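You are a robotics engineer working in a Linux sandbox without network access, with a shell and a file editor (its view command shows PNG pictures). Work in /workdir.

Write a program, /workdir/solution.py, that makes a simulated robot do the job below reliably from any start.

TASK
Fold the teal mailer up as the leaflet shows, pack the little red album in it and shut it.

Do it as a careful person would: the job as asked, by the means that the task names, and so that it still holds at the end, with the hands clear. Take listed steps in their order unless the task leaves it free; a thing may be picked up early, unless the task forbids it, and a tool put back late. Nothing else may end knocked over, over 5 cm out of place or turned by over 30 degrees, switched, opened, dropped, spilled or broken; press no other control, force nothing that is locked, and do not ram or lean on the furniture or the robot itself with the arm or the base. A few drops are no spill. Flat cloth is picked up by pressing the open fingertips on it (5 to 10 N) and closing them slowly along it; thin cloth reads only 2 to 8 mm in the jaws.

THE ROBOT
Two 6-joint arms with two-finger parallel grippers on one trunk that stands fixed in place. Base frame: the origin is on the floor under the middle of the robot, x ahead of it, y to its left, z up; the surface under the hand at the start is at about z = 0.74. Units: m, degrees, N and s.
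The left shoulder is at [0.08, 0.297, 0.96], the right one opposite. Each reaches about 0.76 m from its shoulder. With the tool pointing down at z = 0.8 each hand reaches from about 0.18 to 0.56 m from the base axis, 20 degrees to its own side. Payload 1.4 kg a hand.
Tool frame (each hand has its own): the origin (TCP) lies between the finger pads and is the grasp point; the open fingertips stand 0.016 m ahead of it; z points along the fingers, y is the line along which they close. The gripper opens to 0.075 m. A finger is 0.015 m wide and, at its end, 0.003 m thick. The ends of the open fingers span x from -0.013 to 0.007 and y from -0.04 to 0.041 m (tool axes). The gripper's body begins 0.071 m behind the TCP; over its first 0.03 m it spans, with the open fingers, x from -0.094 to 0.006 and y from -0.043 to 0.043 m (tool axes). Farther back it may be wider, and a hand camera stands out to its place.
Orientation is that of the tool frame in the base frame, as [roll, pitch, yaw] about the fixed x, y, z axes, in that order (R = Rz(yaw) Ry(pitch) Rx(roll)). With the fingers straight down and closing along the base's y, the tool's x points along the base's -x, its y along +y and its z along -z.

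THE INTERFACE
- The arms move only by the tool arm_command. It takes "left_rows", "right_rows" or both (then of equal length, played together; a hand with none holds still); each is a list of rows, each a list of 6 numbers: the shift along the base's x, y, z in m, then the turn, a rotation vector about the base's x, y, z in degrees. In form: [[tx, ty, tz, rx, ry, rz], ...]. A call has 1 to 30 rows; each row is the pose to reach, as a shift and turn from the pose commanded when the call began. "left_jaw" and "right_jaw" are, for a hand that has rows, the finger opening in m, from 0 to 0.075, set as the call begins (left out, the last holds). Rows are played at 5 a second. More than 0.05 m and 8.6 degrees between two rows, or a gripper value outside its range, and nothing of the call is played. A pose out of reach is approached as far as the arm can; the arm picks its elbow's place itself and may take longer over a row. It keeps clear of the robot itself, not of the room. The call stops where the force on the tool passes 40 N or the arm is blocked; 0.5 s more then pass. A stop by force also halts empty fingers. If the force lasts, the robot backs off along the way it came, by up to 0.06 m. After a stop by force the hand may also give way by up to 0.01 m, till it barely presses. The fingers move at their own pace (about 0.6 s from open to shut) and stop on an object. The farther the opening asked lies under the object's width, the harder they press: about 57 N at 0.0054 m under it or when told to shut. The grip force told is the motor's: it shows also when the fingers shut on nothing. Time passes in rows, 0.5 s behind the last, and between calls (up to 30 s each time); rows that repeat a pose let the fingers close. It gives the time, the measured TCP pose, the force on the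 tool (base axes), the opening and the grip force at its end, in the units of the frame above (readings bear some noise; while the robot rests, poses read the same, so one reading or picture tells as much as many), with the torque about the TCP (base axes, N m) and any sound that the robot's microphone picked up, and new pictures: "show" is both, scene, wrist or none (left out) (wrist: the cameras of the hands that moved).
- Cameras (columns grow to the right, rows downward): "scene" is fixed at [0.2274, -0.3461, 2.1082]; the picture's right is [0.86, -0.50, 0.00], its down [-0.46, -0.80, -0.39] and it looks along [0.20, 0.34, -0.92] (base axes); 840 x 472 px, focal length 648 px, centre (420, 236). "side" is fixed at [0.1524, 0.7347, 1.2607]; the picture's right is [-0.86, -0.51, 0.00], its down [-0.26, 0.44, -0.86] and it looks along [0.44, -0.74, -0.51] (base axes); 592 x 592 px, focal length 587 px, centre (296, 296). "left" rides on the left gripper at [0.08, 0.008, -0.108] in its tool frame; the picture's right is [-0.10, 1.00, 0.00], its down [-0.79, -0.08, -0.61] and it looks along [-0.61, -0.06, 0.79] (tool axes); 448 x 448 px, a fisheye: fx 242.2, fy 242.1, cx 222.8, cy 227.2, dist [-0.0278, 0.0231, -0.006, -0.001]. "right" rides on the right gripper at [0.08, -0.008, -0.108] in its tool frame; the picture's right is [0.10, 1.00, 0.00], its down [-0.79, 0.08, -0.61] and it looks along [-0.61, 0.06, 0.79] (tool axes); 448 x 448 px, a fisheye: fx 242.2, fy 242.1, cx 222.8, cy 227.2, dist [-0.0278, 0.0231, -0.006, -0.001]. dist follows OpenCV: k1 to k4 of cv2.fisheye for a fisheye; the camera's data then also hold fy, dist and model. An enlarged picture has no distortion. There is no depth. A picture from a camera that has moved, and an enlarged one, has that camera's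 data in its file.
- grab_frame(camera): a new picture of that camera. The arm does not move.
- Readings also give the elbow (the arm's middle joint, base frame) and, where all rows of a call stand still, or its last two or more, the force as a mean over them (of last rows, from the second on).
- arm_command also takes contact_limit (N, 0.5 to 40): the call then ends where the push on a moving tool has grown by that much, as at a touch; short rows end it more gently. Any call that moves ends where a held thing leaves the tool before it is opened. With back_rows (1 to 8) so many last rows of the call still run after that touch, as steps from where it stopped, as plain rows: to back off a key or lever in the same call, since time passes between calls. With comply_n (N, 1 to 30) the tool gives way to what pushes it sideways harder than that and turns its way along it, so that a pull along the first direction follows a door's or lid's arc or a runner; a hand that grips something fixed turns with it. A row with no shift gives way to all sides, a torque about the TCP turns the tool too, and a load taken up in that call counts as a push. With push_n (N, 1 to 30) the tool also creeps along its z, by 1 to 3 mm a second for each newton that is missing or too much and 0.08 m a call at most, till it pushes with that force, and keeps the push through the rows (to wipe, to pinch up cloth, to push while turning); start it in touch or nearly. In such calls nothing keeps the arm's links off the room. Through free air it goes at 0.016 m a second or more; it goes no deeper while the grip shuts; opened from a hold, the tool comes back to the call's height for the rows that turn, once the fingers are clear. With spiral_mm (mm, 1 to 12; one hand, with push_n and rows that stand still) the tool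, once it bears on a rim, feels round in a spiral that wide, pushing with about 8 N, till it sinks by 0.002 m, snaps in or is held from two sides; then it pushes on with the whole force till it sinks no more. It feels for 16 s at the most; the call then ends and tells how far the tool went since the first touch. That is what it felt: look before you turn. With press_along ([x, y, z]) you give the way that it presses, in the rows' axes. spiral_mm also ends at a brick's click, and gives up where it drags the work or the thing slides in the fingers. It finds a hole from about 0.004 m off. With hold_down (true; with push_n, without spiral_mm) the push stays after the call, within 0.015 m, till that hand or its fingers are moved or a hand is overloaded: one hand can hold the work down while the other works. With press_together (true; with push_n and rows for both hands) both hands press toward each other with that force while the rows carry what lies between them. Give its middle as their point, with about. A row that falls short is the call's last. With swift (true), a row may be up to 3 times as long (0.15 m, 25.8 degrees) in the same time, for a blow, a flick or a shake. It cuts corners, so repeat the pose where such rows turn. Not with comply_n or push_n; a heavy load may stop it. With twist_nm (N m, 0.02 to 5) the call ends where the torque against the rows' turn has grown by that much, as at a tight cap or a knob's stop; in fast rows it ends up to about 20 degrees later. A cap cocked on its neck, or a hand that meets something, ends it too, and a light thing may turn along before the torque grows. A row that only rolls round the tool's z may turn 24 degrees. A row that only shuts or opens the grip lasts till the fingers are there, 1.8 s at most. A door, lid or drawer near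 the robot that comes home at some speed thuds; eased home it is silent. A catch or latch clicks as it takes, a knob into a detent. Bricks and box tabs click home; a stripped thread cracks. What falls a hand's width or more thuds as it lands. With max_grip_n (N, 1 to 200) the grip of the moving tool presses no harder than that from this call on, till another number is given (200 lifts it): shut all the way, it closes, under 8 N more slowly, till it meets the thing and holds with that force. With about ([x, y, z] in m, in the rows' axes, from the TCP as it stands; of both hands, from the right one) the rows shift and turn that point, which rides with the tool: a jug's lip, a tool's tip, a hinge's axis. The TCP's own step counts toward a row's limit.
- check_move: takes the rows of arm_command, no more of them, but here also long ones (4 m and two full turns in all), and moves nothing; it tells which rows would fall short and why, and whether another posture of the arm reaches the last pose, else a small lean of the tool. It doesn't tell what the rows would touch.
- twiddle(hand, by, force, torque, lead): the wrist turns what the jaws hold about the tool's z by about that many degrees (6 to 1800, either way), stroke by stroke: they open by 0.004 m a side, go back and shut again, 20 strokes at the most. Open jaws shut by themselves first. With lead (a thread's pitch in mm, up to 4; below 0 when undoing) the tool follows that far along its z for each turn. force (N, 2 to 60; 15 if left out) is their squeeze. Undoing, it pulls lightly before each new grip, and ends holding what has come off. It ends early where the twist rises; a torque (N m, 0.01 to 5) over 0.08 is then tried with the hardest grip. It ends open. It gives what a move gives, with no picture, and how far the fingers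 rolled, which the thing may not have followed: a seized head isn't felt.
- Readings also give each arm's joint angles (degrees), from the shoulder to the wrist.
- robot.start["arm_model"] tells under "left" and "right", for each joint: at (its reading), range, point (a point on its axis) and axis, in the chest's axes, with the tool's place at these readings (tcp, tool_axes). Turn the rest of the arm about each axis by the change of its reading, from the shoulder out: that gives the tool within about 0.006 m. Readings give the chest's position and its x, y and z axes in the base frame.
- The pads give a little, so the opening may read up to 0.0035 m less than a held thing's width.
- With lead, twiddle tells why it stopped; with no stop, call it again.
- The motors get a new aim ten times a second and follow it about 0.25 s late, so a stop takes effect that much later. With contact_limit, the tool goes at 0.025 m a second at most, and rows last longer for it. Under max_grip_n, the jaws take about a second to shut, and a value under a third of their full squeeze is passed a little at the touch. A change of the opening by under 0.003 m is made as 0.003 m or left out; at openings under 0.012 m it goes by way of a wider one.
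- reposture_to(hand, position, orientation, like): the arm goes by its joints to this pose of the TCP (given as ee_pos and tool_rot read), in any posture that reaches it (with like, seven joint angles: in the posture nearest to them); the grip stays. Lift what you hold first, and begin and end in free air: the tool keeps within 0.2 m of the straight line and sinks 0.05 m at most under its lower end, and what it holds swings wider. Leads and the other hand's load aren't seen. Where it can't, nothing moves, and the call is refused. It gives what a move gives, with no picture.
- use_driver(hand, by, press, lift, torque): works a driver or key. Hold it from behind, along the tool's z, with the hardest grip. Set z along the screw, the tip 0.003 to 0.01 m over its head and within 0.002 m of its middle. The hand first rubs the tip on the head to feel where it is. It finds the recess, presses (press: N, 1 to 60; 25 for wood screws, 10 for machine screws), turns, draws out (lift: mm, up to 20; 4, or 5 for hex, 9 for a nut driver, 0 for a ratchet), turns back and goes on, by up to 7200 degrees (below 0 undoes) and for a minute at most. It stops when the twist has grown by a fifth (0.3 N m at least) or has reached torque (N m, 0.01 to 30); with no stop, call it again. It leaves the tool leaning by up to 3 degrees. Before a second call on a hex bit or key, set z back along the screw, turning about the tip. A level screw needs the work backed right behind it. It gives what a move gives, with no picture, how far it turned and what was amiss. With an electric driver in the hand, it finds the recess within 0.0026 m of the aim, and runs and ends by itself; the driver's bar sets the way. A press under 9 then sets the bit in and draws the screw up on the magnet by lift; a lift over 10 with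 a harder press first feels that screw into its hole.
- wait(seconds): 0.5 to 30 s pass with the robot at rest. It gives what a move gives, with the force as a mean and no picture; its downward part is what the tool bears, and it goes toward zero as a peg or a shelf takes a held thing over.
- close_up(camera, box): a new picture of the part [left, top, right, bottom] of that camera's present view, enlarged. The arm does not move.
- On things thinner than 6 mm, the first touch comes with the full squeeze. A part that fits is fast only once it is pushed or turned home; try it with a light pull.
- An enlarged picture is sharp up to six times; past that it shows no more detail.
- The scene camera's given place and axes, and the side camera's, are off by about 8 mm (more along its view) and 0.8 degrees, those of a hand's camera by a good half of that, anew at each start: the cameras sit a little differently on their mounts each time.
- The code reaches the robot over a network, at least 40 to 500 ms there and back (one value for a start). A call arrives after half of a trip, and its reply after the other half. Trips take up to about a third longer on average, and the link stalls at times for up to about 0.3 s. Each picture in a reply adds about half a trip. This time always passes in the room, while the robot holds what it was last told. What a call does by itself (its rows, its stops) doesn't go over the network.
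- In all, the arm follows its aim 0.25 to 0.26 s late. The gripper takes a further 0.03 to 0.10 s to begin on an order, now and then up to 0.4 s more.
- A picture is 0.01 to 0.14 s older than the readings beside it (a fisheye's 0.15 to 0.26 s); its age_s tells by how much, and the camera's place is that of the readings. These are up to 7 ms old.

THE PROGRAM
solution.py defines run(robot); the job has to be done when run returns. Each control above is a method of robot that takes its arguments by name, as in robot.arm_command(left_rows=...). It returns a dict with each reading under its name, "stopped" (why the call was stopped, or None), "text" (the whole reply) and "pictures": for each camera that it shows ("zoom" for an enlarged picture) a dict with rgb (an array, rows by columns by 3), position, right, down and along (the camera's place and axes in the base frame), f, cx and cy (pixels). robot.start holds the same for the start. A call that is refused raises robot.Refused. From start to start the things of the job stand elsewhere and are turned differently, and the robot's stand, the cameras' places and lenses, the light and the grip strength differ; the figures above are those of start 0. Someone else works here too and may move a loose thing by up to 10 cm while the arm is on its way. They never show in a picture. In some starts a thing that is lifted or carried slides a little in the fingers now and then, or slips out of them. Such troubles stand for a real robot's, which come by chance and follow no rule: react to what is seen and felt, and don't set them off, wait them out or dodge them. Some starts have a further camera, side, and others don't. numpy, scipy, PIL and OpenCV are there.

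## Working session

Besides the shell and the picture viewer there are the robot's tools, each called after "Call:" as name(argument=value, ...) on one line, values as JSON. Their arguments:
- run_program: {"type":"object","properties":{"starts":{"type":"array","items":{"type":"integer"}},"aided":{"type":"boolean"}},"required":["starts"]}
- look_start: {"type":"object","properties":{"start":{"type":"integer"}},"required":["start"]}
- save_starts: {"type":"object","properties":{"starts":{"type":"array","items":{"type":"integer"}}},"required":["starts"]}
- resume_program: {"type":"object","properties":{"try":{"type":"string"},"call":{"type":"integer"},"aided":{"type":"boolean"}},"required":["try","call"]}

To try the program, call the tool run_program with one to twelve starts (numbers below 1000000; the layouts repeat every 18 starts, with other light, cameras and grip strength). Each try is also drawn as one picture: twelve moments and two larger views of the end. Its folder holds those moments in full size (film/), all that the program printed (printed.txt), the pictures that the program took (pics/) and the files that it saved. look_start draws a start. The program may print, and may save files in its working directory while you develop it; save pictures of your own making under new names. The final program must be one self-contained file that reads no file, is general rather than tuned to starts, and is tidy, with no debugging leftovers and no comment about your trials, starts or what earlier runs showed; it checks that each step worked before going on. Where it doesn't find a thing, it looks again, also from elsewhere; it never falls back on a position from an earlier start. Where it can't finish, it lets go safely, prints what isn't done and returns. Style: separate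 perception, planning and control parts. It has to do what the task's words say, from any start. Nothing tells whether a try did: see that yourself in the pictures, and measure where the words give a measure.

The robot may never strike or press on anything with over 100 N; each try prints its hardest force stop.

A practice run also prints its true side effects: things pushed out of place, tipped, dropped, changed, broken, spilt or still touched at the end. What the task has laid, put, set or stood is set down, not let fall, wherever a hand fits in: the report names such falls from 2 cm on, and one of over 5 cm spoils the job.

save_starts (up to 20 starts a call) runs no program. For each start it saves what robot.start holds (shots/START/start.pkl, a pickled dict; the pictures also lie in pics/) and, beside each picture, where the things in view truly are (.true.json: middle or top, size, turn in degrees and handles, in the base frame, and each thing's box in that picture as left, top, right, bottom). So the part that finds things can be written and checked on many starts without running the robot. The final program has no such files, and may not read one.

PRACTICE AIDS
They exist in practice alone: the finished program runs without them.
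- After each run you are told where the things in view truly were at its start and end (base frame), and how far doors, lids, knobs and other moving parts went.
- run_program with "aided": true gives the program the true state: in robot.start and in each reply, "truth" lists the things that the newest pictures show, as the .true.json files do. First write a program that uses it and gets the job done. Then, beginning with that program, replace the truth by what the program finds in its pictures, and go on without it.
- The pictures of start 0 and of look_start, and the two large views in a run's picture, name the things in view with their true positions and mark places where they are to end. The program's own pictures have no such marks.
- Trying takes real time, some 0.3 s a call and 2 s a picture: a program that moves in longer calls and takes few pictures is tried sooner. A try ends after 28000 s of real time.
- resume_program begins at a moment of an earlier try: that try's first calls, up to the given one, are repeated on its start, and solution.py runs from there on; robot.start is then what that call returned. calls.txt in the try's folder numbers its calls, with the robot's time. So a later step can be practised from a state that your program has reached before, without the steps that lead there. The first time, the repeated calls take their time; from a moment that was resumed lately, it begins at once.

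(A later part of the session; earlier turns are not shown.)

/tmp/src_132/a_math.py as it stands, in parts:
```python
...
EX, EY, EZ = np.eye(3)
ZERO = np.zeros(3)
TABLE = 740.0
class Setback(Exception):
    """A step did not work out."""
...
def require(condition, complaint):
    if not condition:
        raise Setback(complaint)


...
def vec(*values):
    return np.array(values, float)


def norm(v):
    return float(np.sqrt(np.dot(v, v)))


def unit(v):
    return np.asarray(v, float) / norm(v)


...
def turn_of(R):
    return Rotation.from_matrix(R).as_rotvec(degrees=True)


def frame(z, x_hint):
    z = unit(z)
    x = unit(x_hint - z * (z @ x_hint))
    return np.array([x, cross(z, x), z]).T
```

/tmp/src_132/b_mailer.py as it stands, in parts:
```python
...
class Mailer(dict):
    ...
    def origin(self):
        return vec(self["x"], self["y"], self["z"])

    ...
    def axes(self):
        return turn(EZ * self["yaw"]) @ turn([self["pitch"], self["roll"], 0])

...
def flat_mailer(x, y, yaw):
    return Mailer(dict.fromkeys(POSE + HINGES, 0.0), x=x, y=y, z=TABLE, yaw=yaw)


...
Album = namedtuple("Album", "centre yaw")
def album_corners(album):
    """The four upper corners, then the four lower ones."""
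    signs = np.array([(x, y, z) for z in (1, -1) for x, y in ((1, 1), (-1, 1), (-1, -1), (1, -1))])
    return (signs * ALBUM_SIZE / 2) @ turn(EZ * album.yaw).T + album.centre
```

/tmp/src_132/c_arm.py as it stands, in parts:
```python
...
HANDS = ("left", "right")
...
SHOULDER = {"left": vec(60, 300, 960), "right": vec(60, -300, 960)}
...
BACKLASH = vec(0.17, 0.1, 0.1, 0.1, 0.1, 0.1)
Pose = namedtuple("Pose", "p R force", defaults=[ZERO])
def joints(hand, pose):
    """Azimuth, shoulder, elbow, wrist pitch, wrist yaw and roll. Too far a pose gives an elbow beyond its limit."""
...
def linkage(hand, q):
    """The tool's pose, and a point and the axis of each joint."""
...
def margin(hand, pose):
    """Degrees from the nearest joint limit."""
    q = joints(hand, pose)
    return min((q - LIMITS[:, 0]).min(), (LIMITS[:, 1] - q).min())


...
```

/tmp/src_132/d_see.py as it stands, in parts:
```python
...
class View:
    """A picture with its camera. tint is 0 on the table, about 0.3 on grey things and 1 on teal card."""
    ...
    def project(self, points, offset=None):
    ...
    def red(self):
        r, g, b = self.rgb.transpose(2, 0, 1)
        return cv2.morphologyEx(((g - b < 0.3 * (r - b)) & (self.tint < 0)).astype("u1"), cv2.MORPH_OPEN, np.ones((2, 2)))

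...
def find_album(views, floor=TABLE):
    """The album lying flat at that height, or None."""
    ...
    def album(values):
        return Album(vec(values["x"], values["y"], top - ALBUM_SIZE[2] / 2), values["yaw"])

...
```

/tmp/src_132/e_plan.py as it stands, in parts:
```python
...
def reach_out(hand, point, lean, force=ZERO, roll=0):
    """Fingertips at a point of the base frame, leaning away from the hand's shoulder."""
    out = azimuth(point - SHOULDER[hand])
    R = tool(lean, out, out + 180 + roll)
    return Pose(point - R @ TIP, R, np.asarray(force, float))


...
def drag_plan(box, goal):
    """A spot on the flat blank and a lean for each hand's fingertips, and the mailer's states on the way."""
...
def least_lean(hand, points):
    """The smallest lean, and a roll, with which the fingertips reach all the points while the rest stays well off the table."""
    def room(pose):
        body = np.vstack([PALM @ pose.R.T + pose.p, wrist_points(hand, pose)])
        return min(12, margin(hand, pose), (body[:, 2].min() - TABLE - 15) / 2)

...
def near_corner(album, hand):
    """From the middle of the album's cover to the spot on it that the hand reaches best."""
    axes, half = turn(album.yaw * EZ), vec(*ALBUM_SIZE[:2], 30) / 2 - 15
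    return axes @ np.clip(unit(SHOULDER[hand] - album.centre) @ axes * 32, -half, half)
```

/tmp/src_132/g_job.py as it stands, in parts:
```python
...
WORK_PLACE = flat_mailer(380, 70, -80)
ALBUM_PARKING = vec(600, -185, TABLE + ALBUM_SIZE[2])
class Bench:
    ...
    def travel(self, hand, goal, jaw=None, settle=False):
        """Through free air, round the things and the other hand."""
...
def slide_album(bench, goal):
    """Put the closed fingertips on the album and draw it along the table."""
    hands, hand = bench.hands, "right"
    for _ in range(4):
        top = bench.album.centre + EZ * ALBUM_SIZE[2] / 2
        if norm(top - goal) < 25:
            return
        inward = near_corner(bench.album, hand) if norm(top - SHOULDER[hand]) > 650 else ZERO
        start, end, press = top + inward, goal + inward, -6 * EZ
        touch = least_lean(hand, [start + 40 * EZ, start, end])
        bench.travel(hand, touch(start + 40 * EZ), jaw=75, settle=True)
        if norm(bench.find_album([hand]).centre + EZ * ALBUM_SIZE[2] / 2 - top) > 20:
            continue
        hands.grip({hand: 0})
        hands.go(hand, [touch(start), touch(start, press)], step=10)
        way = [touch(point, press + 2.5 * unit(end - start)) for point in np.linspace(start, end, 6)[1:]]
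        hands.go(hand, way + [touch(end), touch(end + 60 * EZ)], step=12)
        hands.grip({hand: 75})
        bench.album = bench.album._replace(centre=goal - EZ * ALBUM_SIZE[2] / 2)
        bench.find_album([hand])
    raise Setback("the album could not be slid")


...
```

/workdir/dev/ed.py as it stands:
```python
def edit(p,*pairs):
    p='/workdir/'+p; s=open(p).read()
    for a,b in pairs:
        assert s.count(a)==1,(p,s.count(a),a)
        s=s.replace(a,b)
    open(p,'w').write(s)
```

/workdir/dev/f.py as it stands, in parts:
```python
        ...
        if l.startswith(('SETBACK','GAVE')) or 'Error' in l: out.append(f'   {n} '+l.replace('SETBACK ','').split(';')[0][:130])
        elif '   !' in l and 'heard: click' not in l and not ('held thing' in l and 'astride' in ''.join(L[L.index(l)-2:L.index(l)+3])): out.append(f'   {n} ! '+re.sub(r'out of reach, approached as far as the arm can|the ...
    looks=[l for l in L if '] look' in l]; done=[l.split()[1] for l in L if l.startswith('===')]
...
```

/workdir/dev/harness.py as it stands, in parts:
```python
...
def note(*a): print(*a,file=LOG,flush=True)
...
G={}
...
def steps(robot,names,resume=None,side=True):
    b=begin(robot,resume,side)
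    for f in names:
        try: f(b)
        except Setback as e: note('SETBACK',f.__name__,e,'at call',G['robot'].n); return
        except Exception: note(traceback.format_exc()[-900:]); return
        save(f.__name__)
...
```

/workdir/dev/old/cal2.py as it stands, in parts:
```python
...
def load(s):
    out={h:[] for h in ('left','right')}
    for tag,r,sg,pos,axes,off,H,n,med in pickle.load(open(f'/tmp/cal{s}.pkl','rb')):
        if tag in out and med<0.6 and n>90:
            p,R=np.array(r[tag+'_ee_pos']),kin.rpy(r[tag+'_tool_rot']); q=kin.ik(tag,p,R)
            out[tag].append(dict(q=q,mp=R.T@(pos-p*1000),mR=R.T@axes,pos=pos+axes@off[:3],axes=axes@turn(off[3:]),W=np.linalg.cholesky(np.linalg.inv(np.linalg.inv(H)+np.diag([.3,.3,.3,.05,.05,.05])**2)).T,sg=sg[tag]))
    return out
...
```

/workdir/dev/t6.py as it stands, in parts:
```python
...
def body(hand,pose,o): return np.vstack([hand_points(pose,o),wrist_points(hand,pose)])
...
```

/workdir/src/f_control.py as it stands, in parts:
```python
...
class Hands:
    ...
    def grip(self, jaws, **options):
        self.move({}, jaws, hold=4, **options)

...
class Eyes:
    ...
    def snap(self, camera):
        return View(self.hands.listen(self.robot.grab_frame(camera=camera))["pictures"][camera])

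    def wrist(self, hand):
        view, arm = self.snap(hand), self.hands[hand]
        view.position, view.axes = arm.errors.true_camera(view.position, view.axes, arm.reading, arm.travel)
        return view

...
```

View /tmp/a.png

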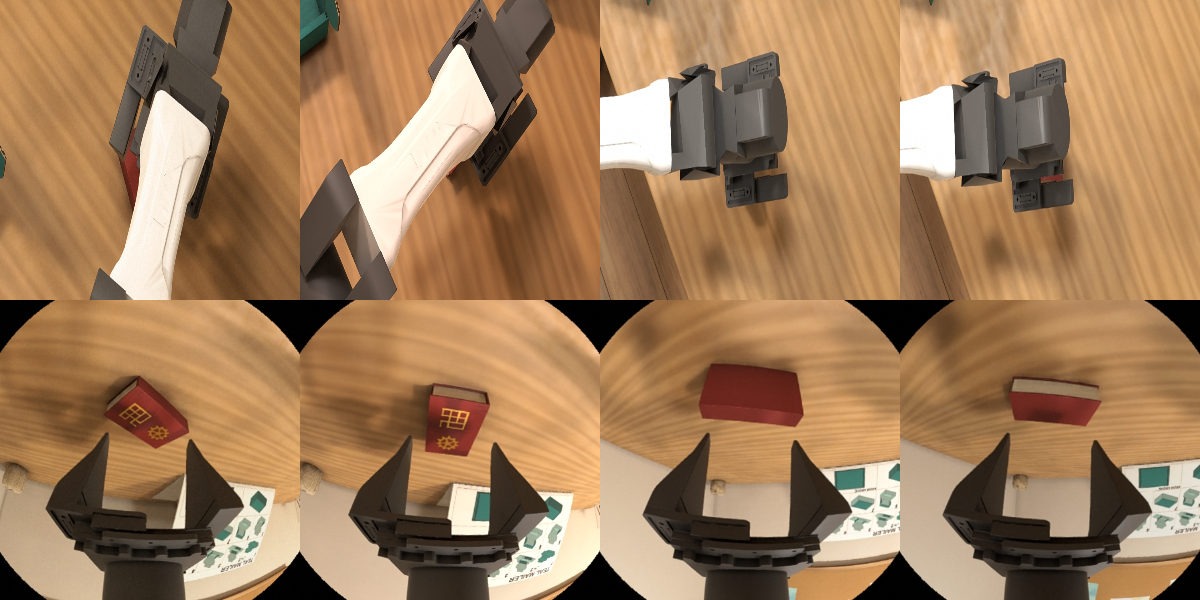

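```bash
cd /workdir; python - <<'E'
import pickle,glob,cv2,numpy as np
ims=[]
for f in sorted(glob.glob('runs/132_start312/album_0[45]*.pkl'))[:19]:
    V,a,t,off=pickle.load(open(f,'rb')); print(f[-8:-4],t['centre'],t.get('yaw'),t.get('tilt'),t['n'],end=' | ')
    if int(f[-8:-4]) in (438,445,451,463,503,509,512,518,524,529): ims.append(cv2.resize(cv2.imdecode(V[-1][0]['rgb'],1)[...,::-1],(260,260)))
cv2.imwrite('/tmp/a.png',np.vstack([np.hstack(ims[:5]),np.hstack(ims[5:10])]))
import sys; sys.path.insert(0,'src')
from e_plan import *
for p in ((671,-124),(736,-102),(614,-181),(641,-151)):
    s=vec(*p,762); e=vec(490,-160,762); t=least_lean('right',[s+40*EZ,s,e]); R=t(s).R; print('\n',p,'lean',np.degrees(np.arccos(-R[2,2])).round(),'x',R[:,0].round(2),[round(margin('right',t(q)),1) for q in (s+40*EZ,s,e)],end='')
E
```

```text
0432 [0.742, -0.103, 0.751] 19.0 0 432 | 0438 [0.742, -0.103, 0.751] 19.0 0 438 | 0445 [0.744, -0.102, 0.751] 19.0 0 440 | 0451 [0.744, -0.102, 0.751] 19.0 0 440 | 0457 [0.676, -0.125, 0.751] -165.0 180 457 | 0463 [0.676, -0.125, 0.751] -165.0 180 463 | 0469 [0.676, -0.125, 0.751] -165.0 180 469 | 0473 [0.676, -0.125, 0.751] -165.0 180 473 | 0479 [0.677, -0.125, 0.751] -165.0 180 475 | 0488 [0.677, -0.125, 0.751] -165.0 180 475 | 0493 [0.677, -0.125, 0.751] -165.0 180 475 | 0499 [0.676, -0.125, 0.751] -164.0 180 499 | 0503 [0.676, -0.125, 0.751] -164.0 180 503 | 0509 [0.639, -0.135, 0.768] 16.0 90 509 | 0512 [0.639, -0.135, 0.768] 16.0 90 512 | 0518 [0.639, -0.135, 0.768] -22.0 90 518 | 0524 [0.463, -0.175, 0.751] 17.0 0 524 | 0529 [0.463, -0.175, 0.751] 17.0 0 529 | 0535 [0.504, -0.158, 0.751] 22.0 0 535 | 
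 (671, -124) lean 40.0 x [-0.74 -0.21 -0.64] [np.float64(29.9), np.float64(32.3), np.float64(52.5)]
 (736, -102) lean 45.0 x [ 0.28 -0.96  0.  ] [np.float64(15.0), np.float64(15.2), np.float64(33.2)]
 (614, -181) lean 20.0 x [-0.92 -0.2  -0.34] [np.float64(12.3), np.float64(18.9), np.float64(65.7)]
 (641, -151) lean 30.0 x [-0.84 -0.22 -0.5 ] [np.float64(24.3), np.float64(28.2), np.float64(64.7)]
```

View /tmp/a.png

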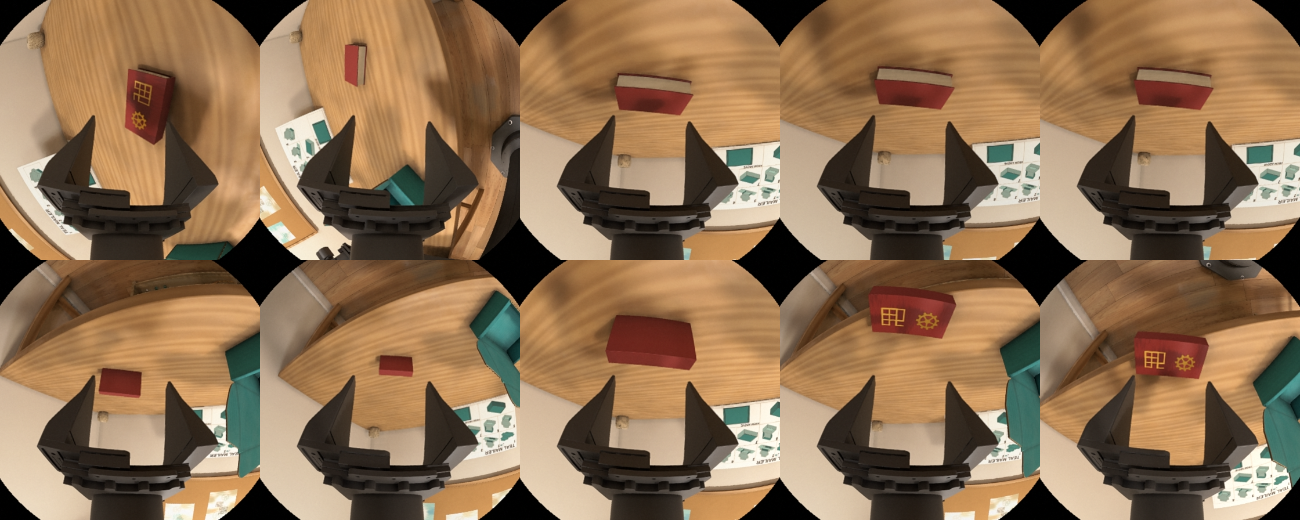

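```bash
cd /workdir; cat > solution.py <<'E'
import sys; sys.path.insert(0,'/workdir/dev')
from harness import *
def probe(bench):
    hands,hand=bench.hands,'right'; R=G['robot']
    def tell(tag):
        p=hands[hand].pose; note('   ',tag,(p.p+p.R@TIP).round(),np.round(R.last['right_contact_force']))
    def truth():
        bench.eyes.wrist(hand); bench.eyes.snap('scene'); t=R.truth['little red album']; note('  truth',t['centre'],t['yaw'],t['tilt'],t['n'],R.n)
    for lean,roll,press,pull in ((40,0,6,2.5),(40,0,11,6),(45,90,6,2.5),(45,90,11,6),(45,-90,8,4)):
        top=bench.find_album([hand]).centre+11*EZ; d=unit((SHOULDER[hand]-top)*[1,1,0]); end=top+18*d
        touch=lambda p,f=ZERO: reach_out(hand,p,lean,f,roll)
        note('try',lean,roll,press,top.round())
        bench.travel(hand,touch(top+40*EZ),jaw=0,settle=True); tell('above')
        hands.go(hand,touch(top),step=10); tell('touch')
        hands.go(hand,touch(top,-press*EZ),step=10); tell('press')
        hands.go(hand,touch(end,-press*EZ+pull*d),step=8); tell('drag')
        hands.go(hand,[touch(end),touch(end+60*EZ)],step=12); hands.grip({hand:75}); truth()
def run(robot): steps(robot,[probe],resume=('132_start312',486))
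E
```

```text
(no output)
```

Call:
resume_program(try="132_start312", call=486, aided=true)

```text
start 312: the program ran to its end; ended at 973 s after 20 calls; force stops 1, the hardest at 40 N; side effects: swap album is still touched; picture: runs/138_start312/film.png
truly, at the start (base frame, m): teal mailer middle [0.409, 0.111, 0.741], turned -58.0 degrees; little red album middle [0.742, -0.103, 0.751], turned 19.0 degrees; teal mailer inside top [0.413, 0.113, 0.743], turned -58.0 degrees; teal mailer left outer wall middle [0.347, 0.213, 0.741], turned to -0.0 degrees (shut 90.0, open 0.0); teal mailer left wall top middle [0.331, 0.239, 0.741], turned to 0.0 degrees (shut 90.0, open 0.0); teal mailer left inner wall middle [0.316, 0.264, 0.741], turned to 0.0 degrees (shut 90.0, open 0.0); teal mailer left front ear middle [0.277, 0.166, 0.741], turned to -0.0 degrees (shut 90.0, open 0.0); teal mailer left back ear middle [0.421, 0.254, 0.741], turned to 0.0 degrees (shut 90.0, open 0.0); teal mailer front wall middle [0.337, 0.066, 0.741], turned to 0.0 degrees (shut 90.0, open 0.0); teal mailer back wall middle [0.482, 0.156, 0.741], turned to -0.0 degrees (shut 90.0, open 0.0); teal mailer left lid wing middle [0.502, 0.287, 0.741], turned to 0.0 degrees (shut 90.0, open 0.0); teal mailer lid middle [0.554, 0.199, 0.741], turned to -0.0 degrees (shut 90.0, open 0.0); teal mailer right outer wall middle [0.472, 0.009, 0.741], turned to -0.0 degrees (shut 90.0, open 0.0); teal mailer right front ear middle [0.398, -0.032, 0.741], turned to -0.0 degrees (shut 90.0, open 0.0); teal mailer right back ear middle [0.542, 0.056, 0.741], turned to 0.0 degrees (shut 90.0, open 0.0); teal mailer right wall top middle [0.488, -0.017, 0.741], turned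 to 0.0 degrees (shut 90.0, open 0.0)
truly, at the end (base frame, m): teal mailer middle [0.393, 0.083, 0.741], turned -90.0 degrees; little red album middle [0.637, -0.136, 0.751], turned -165.0 degrees; teal mailer inside top [0.397, 0.083, 0.743], turned -90.0 degrees; teal mailer right lid wing middle [0.453, -0.018, 0.853], turned to 0.9 degrees (shut 90.0, open 0.0); teal mailer right back ear middle [0.427, -0.007, 0.767], turned to 89.5 degrees (shut 90.0, open 0.0); teal mailer right outer wall middle [0.393, -0.011, 0.768], turned to 89.5 degrees (shut 90.0, open 0.0); teal mailer right wall top middle [0.393, -0.008, 0.795], turned to 86.8 degrees (shut 90.0, open 0.0); teal mailer right inner wall middle [0.393, -0.004, 0.769], turned to 92.4 degrees (shut 90.0, open 0.0); teal mailer back wall middle [0.452, 0.083, 0.768], turned to 89.3 degrees (shut 90.0, open 0.0); teal mailer lid middle [0.453, 0.083, 0.852], turned to 0.3 degrees (shut 90.0, open 0.0); teal mailer left wall top middle [0.392, 0.173, 0.794], turned to 92.5 degrees (shut 90.0, open 0.0); teal mailer left front ear middle [0.358, 0.173, 0.767], turned to 89.5 degrees (shut 90.0, open 0.0); teal mailer left lid wing middle [0.451, 0.184, 0.853], turned to 1.1 degrees (shut 90.0, open 0.0); teal mailer right front ear middle [0.36, -0.008, 0.767], turned to 89.5 degrees (shut 90.0, open 0.0); teal mailer left outer wall middle [0.392, 0.176, 0.768], turned to 89.5 degrees (shut 90.0, open 0.0); teal mailer left inner wall middle [0.392, 0.169, 0.768], turned to 86.8 degrees (shut 90.0, open 0.0)
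truly, parts that move: teal mailer left outer wall turns from 90 (shut) to 0 (open) degrees: -0 at the start, -0.1 to 90.5 on the way, 89.5 at the end; teal mailer left wall top turns from 90 (shut) to 0 (open) degrees: 0 at the start, 0 to 97.3 on the way, 92.5 at the end; teal mailer left inner wall turns from 90 (shut) to 0 (open) degrees: 0 at the start, -0.5 to 110.5 on the way, 86.8 at the end; teal mailer left front ear turns from 90 (shut) to 0 (open) degrees: -0 at the start, -8.4 to 147.3 on the way, 89.5 at the end; teal mailer left back ear turns from 90 (shut) to 0 (open) degrees: 0 at the start, -10.6 to 154.9 on the way, 89.5 at the end; teal mailer front wall turns from 90 (shut) to 0 (open) degrees: 0 at the start, 0 to 138.6 on the way, 89.3 at the end; teal mailer back wall turns from 90 (shut) to 0 (open) degrees: -0 at the start, -0 to 92.5 on the way, 89.3 at the end; teal mailer left lid wing turns from 90 (shut) to 0 (open) degrees: 0 at the start, -3.3 to 2.8 on the way, 1.1 at the end
```

```bash
cd /workdir; d=$(ls -d runs/* | tail -1); echo $d; grep -v "album (" $d/notes.txt | sed -E 's/ +/ /g' | cut -c1-150; sed -n 1,113p src/c_arm.py | grep -n -A14 "^FINGER\|^PALM\|def hand_points\|def margin" | head -60
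```

```text
runs/138_start312
try 40 0 6 [ 671. -126. 762.]
 above [ 672. -126. 803.] [-4. -2. 0.]
 touch [ 671. -126. 766.] [0. 1. 2.]
 press [ 670. -127. 763.] [ 0. 0. 10.]
 drag [ 653. -132. 762.] [4. 0. 5.]
 truth [0.66, -0.129, 0.751] -165.0 180 497 497
try 40 0 11 [ 654. -127. 762.]
 above [ 657. -128. 805.] [-5. -1. 1.]
 touch [ 655. -128. 766.] [ 0. -1. 2.]
 press [ 653. -129. 760.] [-3. 0. 16.]
 ! 506 ['stopped in row 5 (right hand): the arm was blocked (hand on something outside); the commanded pose is now the measured one']
SETBACK probe stopped in row 5 (right hand): the arm was blocked (hand on something outside); the commanded pose is now the measured one at call 506
44:def margin(hand, pose):
45-    """Degrees from the nearest joint limit."""
46-    q = joints(hand, pose)
47-    return min((q - LIMITS[:, 0]).min(), (LIMITS[:, 1] - q).min())
48-
49-
50-class ArmErrors:
51-    """How an arm differs from its readings: joint zeros, shift and tilt of its foot, seat of its camera."""
52-
53-    USUAL = vec(0, 1, 0, 0, 0, 0, 0, 0, 0, 0, -1, 0, 0, 0, 0, 0, 0)
54-    SPREAD = vec(0.6, 0.8, 0.5, 2, 2, 2, 8, 5, 5, 0.4, 0.4, 5, 5, 5, 0.5, 0.5, 0.5)
55-
56-    def __init__(self, hand, values=np.zeros(17)):
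57-        self.hand, self.zeros, self.shift, self.seat = hand, values[:6], values[6:9], values[11:]
58-        self.tilt = turn([*values[9:11], 0])
--
91:FINGER = np.vstack([block((-8, 5, 0, 2.5, 16), (-35, 6, 0, 11, -20), 8), block((-35, 6, 0, 11, -20), (-60, 6, 0, 26, -48), 14),
92-                    block((-60, 6, 0, 26, -48), (-94, 6, 0, 26, -58), 16), block((-94, 6, 0, 26, -58), (-94, 6, 0, 26, -75), 18)])
93:PALM = np.vstack([block((-94, 6, -43, 43, -71), (-94, 6, -43, 43, -95), 16), tube(vec(-44, 0, -90), vec(-44, 0, -195), 30),
94-                  block((70, 98, -20, 20, -100), (70, 98, -20, 20, -130), 15), tube(vec(-15, 0, -140), vec(80, 0, -120), 7),
95-                  block((-95, -70, -12, 12, -95), (-95, -70, -12, 12, -125), 15)])
96-
97-
98:def hand_points(pose, opening):
99-    finger = FINGER + EY * opening / 2
100-    return np.vstack([finger, finger * [1, -1, 1], PALM]) @ pose.R.T + pose.p
101-
102-
103-def wrist_points(hand, pose):
104-    _, points, axes = linkage(hand, joints(hand, pose))
105-    return np.vstack([tube(points[4] + 20 * axes[4], points[4] + 85 * axes[4], 32),
106-                      tube(points[3] + 40 * axes[4], points[4] + 40 * axes[4], 35),
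107-                      tube(points[3] - 35 * axes[3], points[3] + 35 * axes[3], 35), tube(points[2], points[3], 35, 25)])
108-
109-
110-def trunk_gap(points):
111-    """Least distance to the plate that carries the arms."""
112-    outside = np.maximum(np.maximum(vec(-100, -390, 850) - points, points - vec(135, 390, 895)), 0)
```

```bash
cd /workdir; ls runs/138_start312/film | tail -4; python - <<'E'
import cv2,glob,numpy as np
f=sorted(glob.glob('runs/138_start312/film/*')); im=cv2.imread('runs/138_start312/film.png'); print(im.shape)
h=im.shape[0]; cv2.imwrite('/tmp/a.png',cv2.resize(im[int(h*0.55):],None,fx=0.7,fy=0.7,interpolation=cv2.INTER_AREA))
E
grep -h "blocked\|passed its limit" runs/1[23]*/notes.txt | grep -v SETBACK | sed -E 's/; the comm.*//; s/ \(the readings.*//' | head -20; sed -n 1,43p src/c_arm.py
```

```text
08_570s.png
09_703s.png
10_913s.png
11_973s.png
(1000, 1280, 3)
   ! 138 ['stopped in row 3 (right hand): the force on the tool passed its limit at 40 N
   ! 427 ['stopped in row 8 (right hand): the arm was blocked (hand on something outside)
   ! 444 ['stopped in row 8 (right hand): the arm was blocked (hand on something outside)
   ! 462 ['stopped in row 4 (right hand): the force on the tool passed its limit at 40 N
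   ! 554 ['stopped in row 5 (right hand): the force on the tool passed its limit at 40 N
GAVE UP stopped in row 5 (right hand): the force on the tool passed its limit at 40 N
   ! 90 ['stopped in row 4 (left hand): the force on the tool passed its limit at 40 N
   ! 414 ['stopped in row 5 (right hand): the force on the tool passed its limit at 40 N
   ! 506 ['stopped in row 5 (right hand): the arm was blocked (hand on something outside)
from a_math import *

HANDS = ("left", "right")
SIDE = {"left": -1, "right": 1}
OTHER = {"left": "right", "right": "left"}
SHOULDER = {"left": vec(60, 300, 960), "right": vec(60, -300, 960)}
LIMITS = np.array([[-140, 140], [-88, 118], [22, 175], [-88, 88], [-88, 88], [-118, 118.0]])
UPPER_ARM, FOREARM, WRIST, ELBOW_BEND = 264.0, 252.2, 74.1, 13.76
WRIST_TO_TCP = vec(44, 0, 166.2)
TIP = vec(-2, 0, 15.5)
BACKLASH = vec(0.17, 0.1, 0.1, 0.1, 0.1, 0.1)

Pose = namedtuple("Pose", "p R force", defaults=[ZERO])


def joints(hand, pose):
    """Azimuth, shoulder, elbow, wrist pitch, wrist yaw and roll. Too far a pose gives an elbow beyond its limit."""
    wrist = pose.p - pose.R @ WRIST_TO_TCP - SHOULDER[hand]
    heading = azimuth(wrist)
    R = turn(-EZ * heading) @ pose.R
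    pitch = np.degrees(np.arctan2(R[0, 2], R[2, 2])) % 360
    out, up = np.hypot(*wrist[:2]) - 20 - WRIST * sin(pitch), wrist[2] - WRIST * cos(pitch)
    c = (out ** 2 + up ** 2 - UPPER_ARM ** 2 - FOREARM ** 2) / (2 * UPPER_ARM * FOREARM)
    elbow = np.degrees(np.arccos(max(c, -1)) if c < 1 else 1 - c)
    bend = max(elbow, LIMITS[2, 0] - ELBOW_BEND)
    shoulder = azimuth((up, out)) - azimuth((UPPER_ARM + FOREARM * cos(bend), FOREARM * sin(bend)))
    x = vec(cos(pitch), 0, -sin(pitch))
    return vec(heading, shoulder, elbow + ELBOW_BEND, pitch - shoulder - bend - ELBOW_BEND,
               np.degrees(np.arcsin(np.clip(R[1, 2], -1, 1))), azimuth((R[:, 0] @ x, R[:, 0] @ cross(R[:, 2], x))))


def linkage(hand, q):
    """The tool's pose, and a point and the axis of each joint."""
    pitch = q[1] + q[2] + q[3]
    links = [vec(sin(a), 0, cos(a)) for a in (q[1], q[1] + q[2] - ELBOW_BEND, pitch)]
    points = np.cumsum([ZERO, 20 * EX, UPPER_ARM * links[0], FOREARM * links[1], WRIST * links[2], ZERO], 0)
    z, x0 = links[2] * cos(q[4]) + EY * sin(q[4]), vec(cos(pitch), 0, -sin(pitch))
    x = x0 * cos(q[5]) + cross(z, x0) * sin(q[5])
    A = turn(EZ * q[0])
    R, points = A @ np.array([x, cross(z, x), z]).T, points @ A.T + SHOULDER[hand]
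    return Pose(points[4] + R @ WRIST_TO_TCP, R), points, np.array([EZ, EY, EY, EY, -x0, z]) @ A.T
```

View /tmp/a.png

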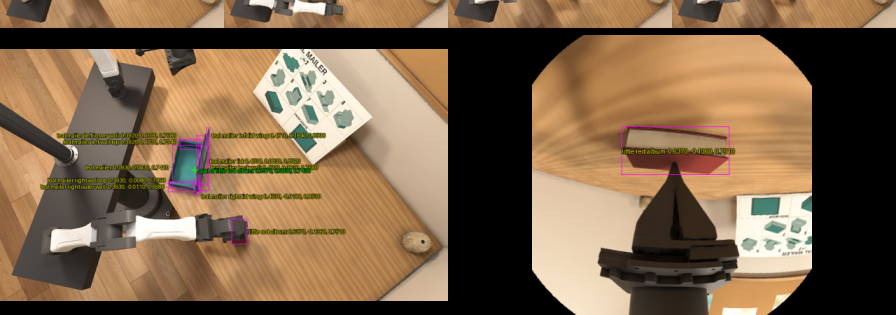

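```bash
cd /workdir; sed -n 1,75p src/d_see.py; grep -n "WOOD" src/*.py | cut -c1-160
```

```text
from b_mailer import *
from c_arm import *

TEAL, WOOD = 0.62, 0.17


class View:
    """A picture with its camera. tint is 0 on the table, about 0.3 on grey things and 1 on teal card."""

    def __init__(self, picture):
        self.data = picture
        self.position = 1000 * np.array(picture["position"], float)
        self.axes = frame(picture["along"], np.array(picture["right"], float))
        self.rgb = cv2.GaussianBlur(np.asarray(picture["rgb"], "f4"), (0, 0), 0.8) + 6
        self.size = self.rgb.shape[:2]
        tint = np.log((self.rgb[..., 1] + self.rgb[..., 2]) / 2 / self.rgb[..., 0])
        wood = tint[(tint < -0.27) & (tint > -0.75) & (self.rgb[..., 0] > 90)]
        self.table_tint = float(np.median(wood)) if wood.size > 500 else -0.5
        self.tint = np.where(self.rgb.max(2) > 20, tint - self.table_tint, 0.35).astype("f4")
        evidence = (self.tint > TEAL).astype("f4") - (self.tint < WOOD)
        self.evidence = cv2.resize(evidence, None, fx=0.25, fy=0.25, interpolation=cv2.INTER_AREA)
        self.scale = 1.0

    def move(self, offset):
        """Shift (mm) and turn (degrees) the camera in its own axes."""
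        self.position, self.axes = self.position + self.axes @ offset[:3], self.axes @ turn(offset[3:])

    def project(self, points, offset=None):
        d = self.data
        c = (points - self.position) @ self.axes
        if offset is not None:
            c = (c - offset[:3]) @ turn(offset[3:])
        if d.get("dist") is None:
            xy = c[..., :2] / np.maximum(c[..., 2:], 1.0)
        else:
            r = np.hypot(c[..., :1], c[..., 1:2]) + 1e-9
            a = np.arctan2(r, c[..., 2:])
            xy = c[..., :2] / r * a * np.polyval([*d["dist"][::-1], 1], np.minimum(a, 1.5) ** 2)
        return xy * [d["f"], d.get("fy") or d["f"]] + [d["cx"] - 0.5, d["cy"] - 0.5]

    def red(self):
        r, g, b = self.rgb.transpose(2, 0, 1)
        return cv2.morphologyEx(((g - b < 0.3 * (r - b)) & (self.tint < 0)).astype("u1"), cv2.MORPH_OPEN, np.ones((2, 2)))

    def density(self, points):
        """Pixels per millimetre."""
        return self.data["f"] / np.linalg.norm(points - self.position, axis=-1)


def sample(image, pixels, outside):
    pixels = pixels.astype("f4")
    return cv2.remap(image, pixels[..., 0], pixels[..., 1], cv2.INTER_LINEAR, borderValue=outside)


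def painted(polygons, shape, scale=1.0):
    mask = np.zeros(shape, "u1")
    for polygon in polygons:
        cv2.fillPoly(mask, [np.clip((polygon + 0.5) * scale * 8 - 4, -30000, 30000).astype("i4")], 1, shift=3)
    return mask


def by_panel(pixels):
    return np.split(pixels, np.flatnonzero(np.diff(RIM.panel)) + 1)


def rim_points(stacked, lift=0.0, chosen=slice(None), out=0.0):
    """Outline points in the base frame, lift mm above the middle of the card and out mm beyond the edge."""
    R, t = stacked
    panel = RIM.panel[chosen]
    local = RIM.point[chosen] + out * RIM.normal[chosen] + np.multiply.outer(lift, EZ)
    return np.einsum("nij,nj->ni", R[panel], local) + t[panel]


def unhidden(stacked, points, eye):
    """Which of the points no panel hides from the eye."""
src/d_see.py:4:TEAL, WOOD = 0.62, 0.17
src/d_see.py:20:        evidence = (self.tint > TEAL).astype("f4") - (self.tint < WOOD)
src/d_see.py:123:    unshaded = (tint[rows, k + 4] < WOOD) | (shift > 1.5) | (bright & (reach < 10))
src/d_see.py:246:    seen = np.clip(sum(top_view(v, (v.tint > TEAL).astype("f4") - (v.tint < WOOD), TABLE + CARD, step) for v in views), -1, 1)
src/d_see.py:286:            bare = cover & (red == 0) & (view.tint < WOOD)
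```

```bash
cd /workdir; cat > dev/t12.py <<'E'
import sys,pickle,glob; sys.path.insert(0,'src')
import d_see; from d_see import *
rows=[]
for f in sorted(glob.glob('runs/132_*/album_*.pkl')+glob.glob('runs/122_*/album_*.pkl')):
    V,a,t,off=pickle.load(open(f,'rb')); n=int(f[-8:-4])
    if len(V)<2 or not t or t['n']!=n or t['tilt']==90: continue
    W=[]
    for d,p,ax in V:
        v=View(dict(d,rgb=cv2.imdecode(d['rgb'],1))); v.position,v.axes=p,ax; W.append(v)
    T=np.array(t['centre'][:2])*1000+off[:2]; r=[]
    for vs,wood in ((W,.17),(W[1:],.17),(W,.06)):
        d_see.WOOD=wood; A=find_album(vs,*a); r.append(999 if A is None else norm(A.centre[:2]-T))
    rows.append(r+[norm(W[1].position-vec(*T,751))])
    if max(r)>10: print(f[5:17],n,np.round(rows[-1]))
rows=np.array(rows); near=rows[:,3]<260
for m in (near,~near): print(m.sum(),np.percentile(rows[m,:3],[50,90,100],axis=0).round(1).T.tolist())
E
timeout 560 python dev/t12.py
```

```text
122_start103 443 [  3.  13.   3. 184.]
122_start106 70 [ 11.  10.  10. 186.]
122_start113 422 [  3. 999.   3. 440.]
122_start114 419 [  2. 999.   2. 483.]
122_start114 471 [  1.  10.   1. 669.]
122_start114 484 [999. 999. 999. 417.]
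122_start114 499 [999. 999. 999. 413.]
122_start114 506 [  7.  13.   7. 159.]
122_start114 513 [999. 999. 999. 415.]
122_start114 521 [ 14.  11.  10. 157.]
122_start114 543 [999. 999. 999. 415.]
122_start114 551 [  9.   8.  10. 158.]
122_start115 77 [ 22.  22.  22. 204.]
122_start115 81 [ 23.  25.  17. 168.]
122_start115 87 [ 18.  19.  18. 192.]
122_start115 416 [  5.  11.   5. 385.]
122_start115 421 [ 23.  25.  23. 180.]
122_start115 427 [ 10.  13.   6. 210.]
122_start115 430 [ 15.  19.  15. 185.]
122_start115 436 [ 11.  14.   9. 212.]
122_start115 439 [ 14.  16.  14. 190.]
122_start116 406 [  1.  13.   1. 393.]
132_start312 432 [  1. 999.   1. 487.]
132_start312 457 [  1. 999.   1. 356.]
132_start312 469 [  2. 999.   2. 355.]
132_start312 499 [  1. 999.   1. 356.]
132_start313 77 [ 12.  12.  12. 206.]
132_start313 406 [  7.  16.   7. 388.]
132_start313 412 [ 17.  22.  18. 186.]
132_start313 423 [  7.  12.   7. 547.]
132_start313 429 [ 23.  30.  23. 188.]
132_start313 440 [ 10.  12.  10. 180.]
132_start314 424 [  1.  13.   1. 384.]
132_start319 410 [ 40.  40.  40. 183.]
132_start320 400 [  1. 999.   1. 411.]
106 [[3.2, 11.4, 39.7], [3.9, 13.4, 39.7], [3.2, 10.3, 39.7]]
37 [[1.8, 404.7, 999.0], [7.7, 999.0, 999.0], [1.8, 404.7, 999.0]]
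```

```bash
cd /workdir; cat > dev/t13.py <<'E'
import sys,pickle,glob; sys.path.insert(0,'src')
import d_see; from d_see import *
ims=[]
for r,n in (('132_start319',410),('132_start313',429),('132_start313',77),('122_start115',421)):
    V,a,t,off=pickle.load(open(f'runs/{r}/album_{n:04d}.pkl','rb')); d,p,ax=V[1]
    v=View(dict(d,rgb=cv2.imdecode(d['rgb'],1))); v.position,v.axes=p,ax; A=find_album([v],*a)
    im=np.ascontiguousarray(v.data['rgb'][...,::-1]); im[v.red()>0]//=2; im[...,0][v.red()>0]=255
    T=Album(vec(*(np.array(t['centre'][:2])*1000+off[:2]),751),t['yaw'])
    for X,c in ((A,(0,255,0)),(T,(255,255,255))):
        q=v.project(album_corners(X)); cv2.polylines(im,[q[:4].astype('i4'),q[4:].astype('i4')],True,c)
    ims.append(im[60:300,100:340]); print(p.round(),off)
cv2.imwrite('/tmp/a.png',cv2.resize(np.hstack(ims),None,fx=1.3,fy=1.3))
E
python dev/t13.py
```

```text
[ 498. -217.  891.] [-3.02759689  0.60015942  0.41047795]
[ 497. -214.  900.] [3.58587768 4.29208602 1.07886958]
[ 481. -219.  910.] [3.58587768 4.29208602 1.07886958]
[ 489. -216.  888.] [-1.66097206 -1.17556943  0.72942588]
```

View /tmp/a.png

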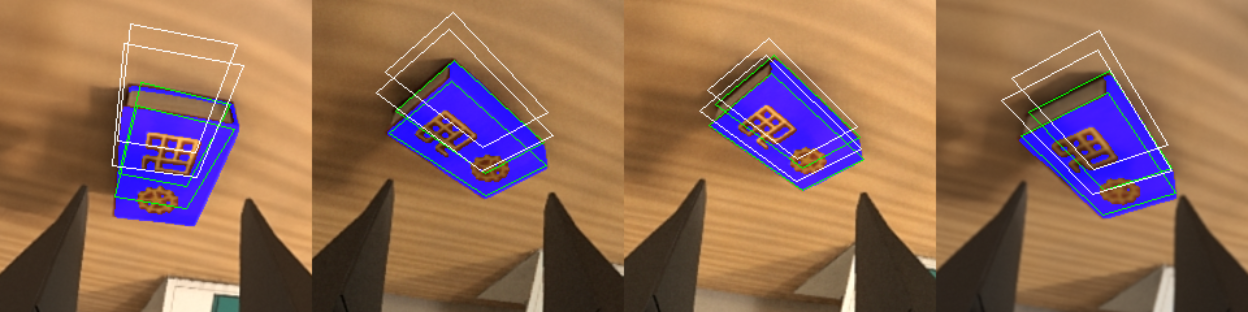

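```bash
cd /workdir; sed -n 56,90p src/c_arm.py; cat > dev/t13.py <<'E'
import sys,pickle,glob; sys.path.insert(0,'src')
import d_see; from d_see import *
from scipy.optimize import least_squares
for r,n in (('132_start319',410),('132_start319',416),('132_start313',412),('132_start313',429),('132_start313',435),('132_start313',77),('122_start115',421),('132_start317',450),('132_start315',411)):
    V,a,t,off=pickle.load(open(f'runs/{r}/album_{n:04d}.pkl','rb')); d,p,ax=V[1]
    v=View(dict(d,rgb=cv2.imdecode(d['rgb'],1))); A=find_album([v],*a)
    T=np.array(t['centre'][:2])*1000+off[:2]
    C=frame(vec(-0.61,0.06,0.79),vec(0.10,1,0)); R=v.axes@C.T; pose=Pose(v.position-R@vec(80,-8,-108),R)
    print(r,n,'nominal',v.position.round(),'corr',(p-v.position).round(),turn_of(ax@v.axes.T).round(1),'err nominal',(A.centre[:2]-T).round(),'q',joints('right',pose).round(),'age',d.get('age_s'))
E
python dev/t13.py
```

```text
    def __init__(self, hand, values=np.zeros(17)):
        self.hand, self.zeros, self.shift, self.seat = hand, values[:6], values[6:9], values[11:]
        self.tilt = turn([*values[9:11], 0])

    def true_pose(self, reading, travel):
        """travel holds the sign of each joint's last motion."""
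        p, R, _ = linkage(self.hand, joints(self.hand, reading) + self.zeros - BACKLASH * travel)[0]
        return Pose(self.tilt @ (p - SHOULDER[self.hand]) + SHOULDER[self.hand] + self.shift, self.tilt @ R)

    def read_joints(self, pose):
        p = self.tilt.T @ (pose.p - self.shift - SHOULDER[self.hand]) + SHOULDER[self.hand]
        return joints(self.hand, Pose(p, self.tilt.T @ pose.R)) - self.zeros

    def true_camera(self, position, axes, reading, travel):
        true = self.true_pose(reading, travel)
        R = true.R @ reading.R.T
        return true.p + R @ (position - reading.p + axes @ self.seat[:3]), R @ axes @ turn(self.seat[3:])


def block(near, far, step):
    """Points on the frustum between two rectangles, each given as x0, x1, y0, y1, z."""
    points, layers = [], np.linspace(near, far, int(abs(near[4] - far[4]) / step) + 2)
    for x0, x1, y0, y1, z in layers:
        for x in np.linspace(x0, x1, int((x1 - x0) / step) + 2):
            points += [(x, y, z) for y in np.linspace(y0, y1, int((y1 - y0) / step) + 2)
                       if x in (x0, x1) or y in (y0, y1) or z in (near[4], far[4])]
    return np.array(points)


def tube(a, b, radius, step=16):
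    around = np.linspace(0, 360, max(3, int(6.3 * radius / step)), endpoint=False)
    ring = np.c_[cos(around), sin(around), 0 * around] @ frame(b - a, vec(3, 5, 8)).T * radius
    return np.vstack([(np.linspace(a, b, int(norm(b - a) / step) + 2)[:, None] + ring).reshape(-1, 3), a, b])


132_start319 410 nominal [ 499. -220.  884.] corr [-1.  3.  7.] [-0.5 -6.3  1.1] err nominal [10.  2.] q [11. 76. 14. 66.  1.  0.] age 0.244
132_start319 416 nominal [ 525. -213.  868.] corr [-7. -0. -4.] [-1.  -2.7  0.6] err nominal [8. 5.] q [11. 73. 30. 50.  1.  0.] age 0.223
132_start313 412 nominal [ 493. -221.  895.] corr [-0.  5. -2.] [-0.2 -4.2  2.4] err nominal [ 3. -2.] q [11. 74. 24. 66.  1.  1.] age 0.244
132_start313 429 nominal [ 496. -220.  902.] corr [ 1.  6. -1.] [ 0.1 -4.7  2.4] err nominal [ 7. -3.] q [11. 74. 19. 67.  0.  2.] age 0.237
132_start313 435 nominal [ 375. -209.  916.] corr [ 0.  4. -3.] [ 0.3 -3.9  2.4] err nominal [-25.  -6.] q [17. 36. 90. 38. -0.  2.] age 0.217
132_start313 77 nominal [ 482. -227.  913.] corr [-0.  8. -3.] [-0.1 -4.   2.8] err nominal [-6. -8.] q [10. 64. 40. 60.  0.  2.] age 0.241
122_start115 421 nominal [ 488. -221.  882.] corr [1. 5. 6.] [-0.7 -3.4  1.7] err nominal [0. 3.] q [11. 68. 38. 57.  1.  1.] age 0.218
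132_start317 450 nominal [ 502. -211.  887.] corr [-11.  -6.   9.] [-0.2 -0.6  2. ] err nominal [7. 2.] q [12. 73. 27. 61. -0.  2.] age 0.214
132_start315 411 nominal [ 492. -211.  893.] corr [7. 1. 1.] [ 0.4 -1.  -0.1] err nominal [-11.  -3.] q [13. 67. 38. 56. -1. -1.] age 0.178
```

```bash
cd /workdir; python - <<'E'
import sys; sys.path.insert(0,'dev')
from ed import edit
edit('src/c_arm.py',("""        p, R, _ = linkage(self.hand, joints(self.hand, reading) + self.zeros - BACKLASH * travel)[0]
""","""        q = joints(self.hand, reading)
        read, true = linkage(self.hand, q)[0], linkage(self.hand, q + self.zeros - BACKLASH * travel)[0]
        p, R = reading.p + true.p - read.p, true.R @ read.R.T @ reading.R
"""))
edit('src/e_plan.py',("return min(12, margin(hand, pose), (body[:, 2].min() - TABLE - 15) / 2)","return min(26, margin(hand, pose), body[:, 2].min() - TABLE - 15)"),
("vec(*ALBUM_SIZE[:2], 30) / 2 - 15","vec(*ALBUM_SIZE[:2], 48) / 2 - 24"))
edit('src/g_job.py',("if norm(top - SHOULDER[hand]) > 650 else ZERO","if norm(top - SHOULDER[hand]) > 700 else ZERO"),
("""    for _ in range(4):
        top = bench.album.centre + EZ * ALBUM_SIZE[2] / 2
        if norm(top - goal) < 25:
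            return
""","""    for tries in range(6):
        top = bench.album.centre + EZ * ALBUM_SIZE[2] / 2
        if norm(top - goal) < 25:
            return
        require(tries < 5, "the album could not be slid")
"""),("""        bench.find_album([hand])
    raise Setback("the album could not be slid")
""","""        bench.find_album([hand])
"""))
sys.path.insert(0,'src')
from g_job import *
for p in ((614,-181),(641,-151),(671,-124),(657,-69),(736,-102),(760,-100),(780,-50),(370,-146),(435,-211)):
    s=vec(*p,762); e=vec(490,-160,762) if p[0]>560 else ALBUM_PARKING; t=least_lean('right',[s+40*EZ,s,e]); R=t(s).R; print(p,round(norm(s-SHOULDER['right'])),'lean',np.degrees(np.arccos(-R[2,2])).round(),'x',R[:,0].round(1),[round(margin('right',t(q))) for q in (s+40*EZ,s,e)])
import pickle,glob
for st in range(18):
    fs=glob.glob(f'shots/{st}/**/*scene*.true.json',recursive=True)
    if not fs: continue
    import json; T=json.load(open(fs[0])); T=T if isinstance(T,list) else T.get('things',T)
    m=[t for t in T if t['name']=='teal mailer'][0]; box=flat_mailer(m['centre'][0]*1000,m['centre'][1]*1000,m['yaw'])
    spots,states=drag_plan(box,WORK_PLACE)
    print(st,np.round(box.origin[:2]),m['yaw'],[(h[0],spots[h][0][:2].tolist(),spots[h][1],[joints(h,reach_out(h,s.origin+s.axes@spots[h][0],spots[h][1]))[1:4].round().astype(int).tolist() for s in (states[0],)]) for h in HANDS])
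E
```

```text
(614, -181) 600 lean 25.0 x [-0.9 -0.2 -0.4] [32, 35, 71]
(641, -151) 632 lean 35.0 x [-0.8 -0.2 -0.6] [39, 41, 58]
(671, -124) 666 lean 40.0 x [-0.7 -0.2 -0.6] [30, 32, 53]
(657, -69) 670 lean 40.0 x [-0.7 -0.3 -0.6] [27, 29, 53]
(736, -102) 732 lean 50.0 x [ 0.3 -1.   0. ] [28, 28, 33]
(760, -100) 754 lean 55.0 x [ 0.3 -1.  -0. ] [20, 18, 31]
(780, -50) 787 lean 65.0 x [ 0.3 -0.9 -0. ] [2, -10, 8]
(370, -146) 399 lean 20.0 x [-0.8 -0.4 -0.3] [51, 48, 30]
(435, -211) 433 lean 20.0 x [-0.9 -0.2 -0.3] [61, 59, 30]
0 [379. 133.] -105.0 [('l', [-125.0, 0.0], 20, [[28, 126, 6]]), ('r', [120.0, 0.0], 20, [[40, 105, 15]])]
1 [286.  99.] -66.0 [('l', [-110.0, 85.0], 5, [[25, 131, 19]]), ('r', [120.0, 0.0], 20, [[35, 113, 11]])]
2 [348. 107.] -29.0 [('l', [-50.0, 150.0], 20, [[23, 135, 2]]), ('r', [120.0, 0.0], 20, [[59, 68, 33]])]
3 [402. 168.] -118.0 [('l', [-125.0, 0.0], 20, [[36, 113, 12]]), ('r', [120.0, 0.0], 20, [[46, 94, 21]])]
4 [316. 151.] -67.0 [('l', [-110.0, 85.0], 20, [[19, 142, -1]]), ('r', [120.0, 0.0], 20, [[45, 96, 20]])]
5 [384. 166.] -28.0 [('l', [-110.0, 85.0], 5, [[25, 131, 19]]), ('r', [120.0, 0.0], 35, [[62, 67, 16]])]
6 [409. 111.] -58.0 [('l', [-125.0, 0.0], 12, [[24, 132, 12]]), ('r', [120.0, 0.0], 20, [[56, 73, 31]])]
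7 [348. 140.] -110.0 [('l', [-125.0, 0.0], 20, [[25, 131, 3]]), ('r', [120.0, 0.0], 35, [[31, 129, -15]])]
8 [469. 113.] -73.0 [('l', [-125.0, 0.0], 20, [[32, 119, 9]]), ('r', [120.0, 0.0], 20, [[61, 63, 35]])]
9 [330. 177.] -89.0 [('l', [-125.0, 0.0], 5, [[25, 131, 20]]), ('r', [120.0, 0.0], 20, [[43, 98, 19]])]
10 [318. 116.] -26.0 [('l', [-50.0, 150.0], 12, [[22, 135, 11]]), ('r', [120.0, 0.0], 20, [[56, 73, 31]])]
11 [435. 196.] -66.0 [('l', [-125.0, 0.0], 20, [[24, 134, 2]]), ('r', [120.0, 0.0], 35, [[57, 76, 11]])]
12 [403.  -2.] -78.0 [('l', [-125.0, 0.0], 20, [[30, 123, 7]]), ('r', [120.0, 0.0], 20, [[37, 110, 13]])]
13 [361. 214.] -78.0 [('l', [-125.0, 0.0], 12, [[21, 136, 10]]), ('r', [120.0, 0.0], 20, [[56, 74, 30]])]
14 [430.  47.] -79.0 [('l', [-125.0, 0.0], 20, [[31, 122, 8]]), ('r', [120.0, 0.0], 20, [[44, 96, 20]])]
15 [268. 124.] -29.0 [('l', [-30.0, 205.0], 20, [[18, 144, -2]]), ('r', [120.0, 0.0], 20, [[49, 87, 24]])]
16 [414. 163.] -96.0 [('l', [-125.0, 0.0], 20, [[30, 122, 7]]), ('r', [120.0, 0.0], 20, [[50, 86, 25]])]
17 [338. 124.] -61.0 [('l', [-110.0, 85.0], 20, [[21, 139, 0]]), ('r', [120.0, 0.0], 20, [[46, 93, 21]])]
```

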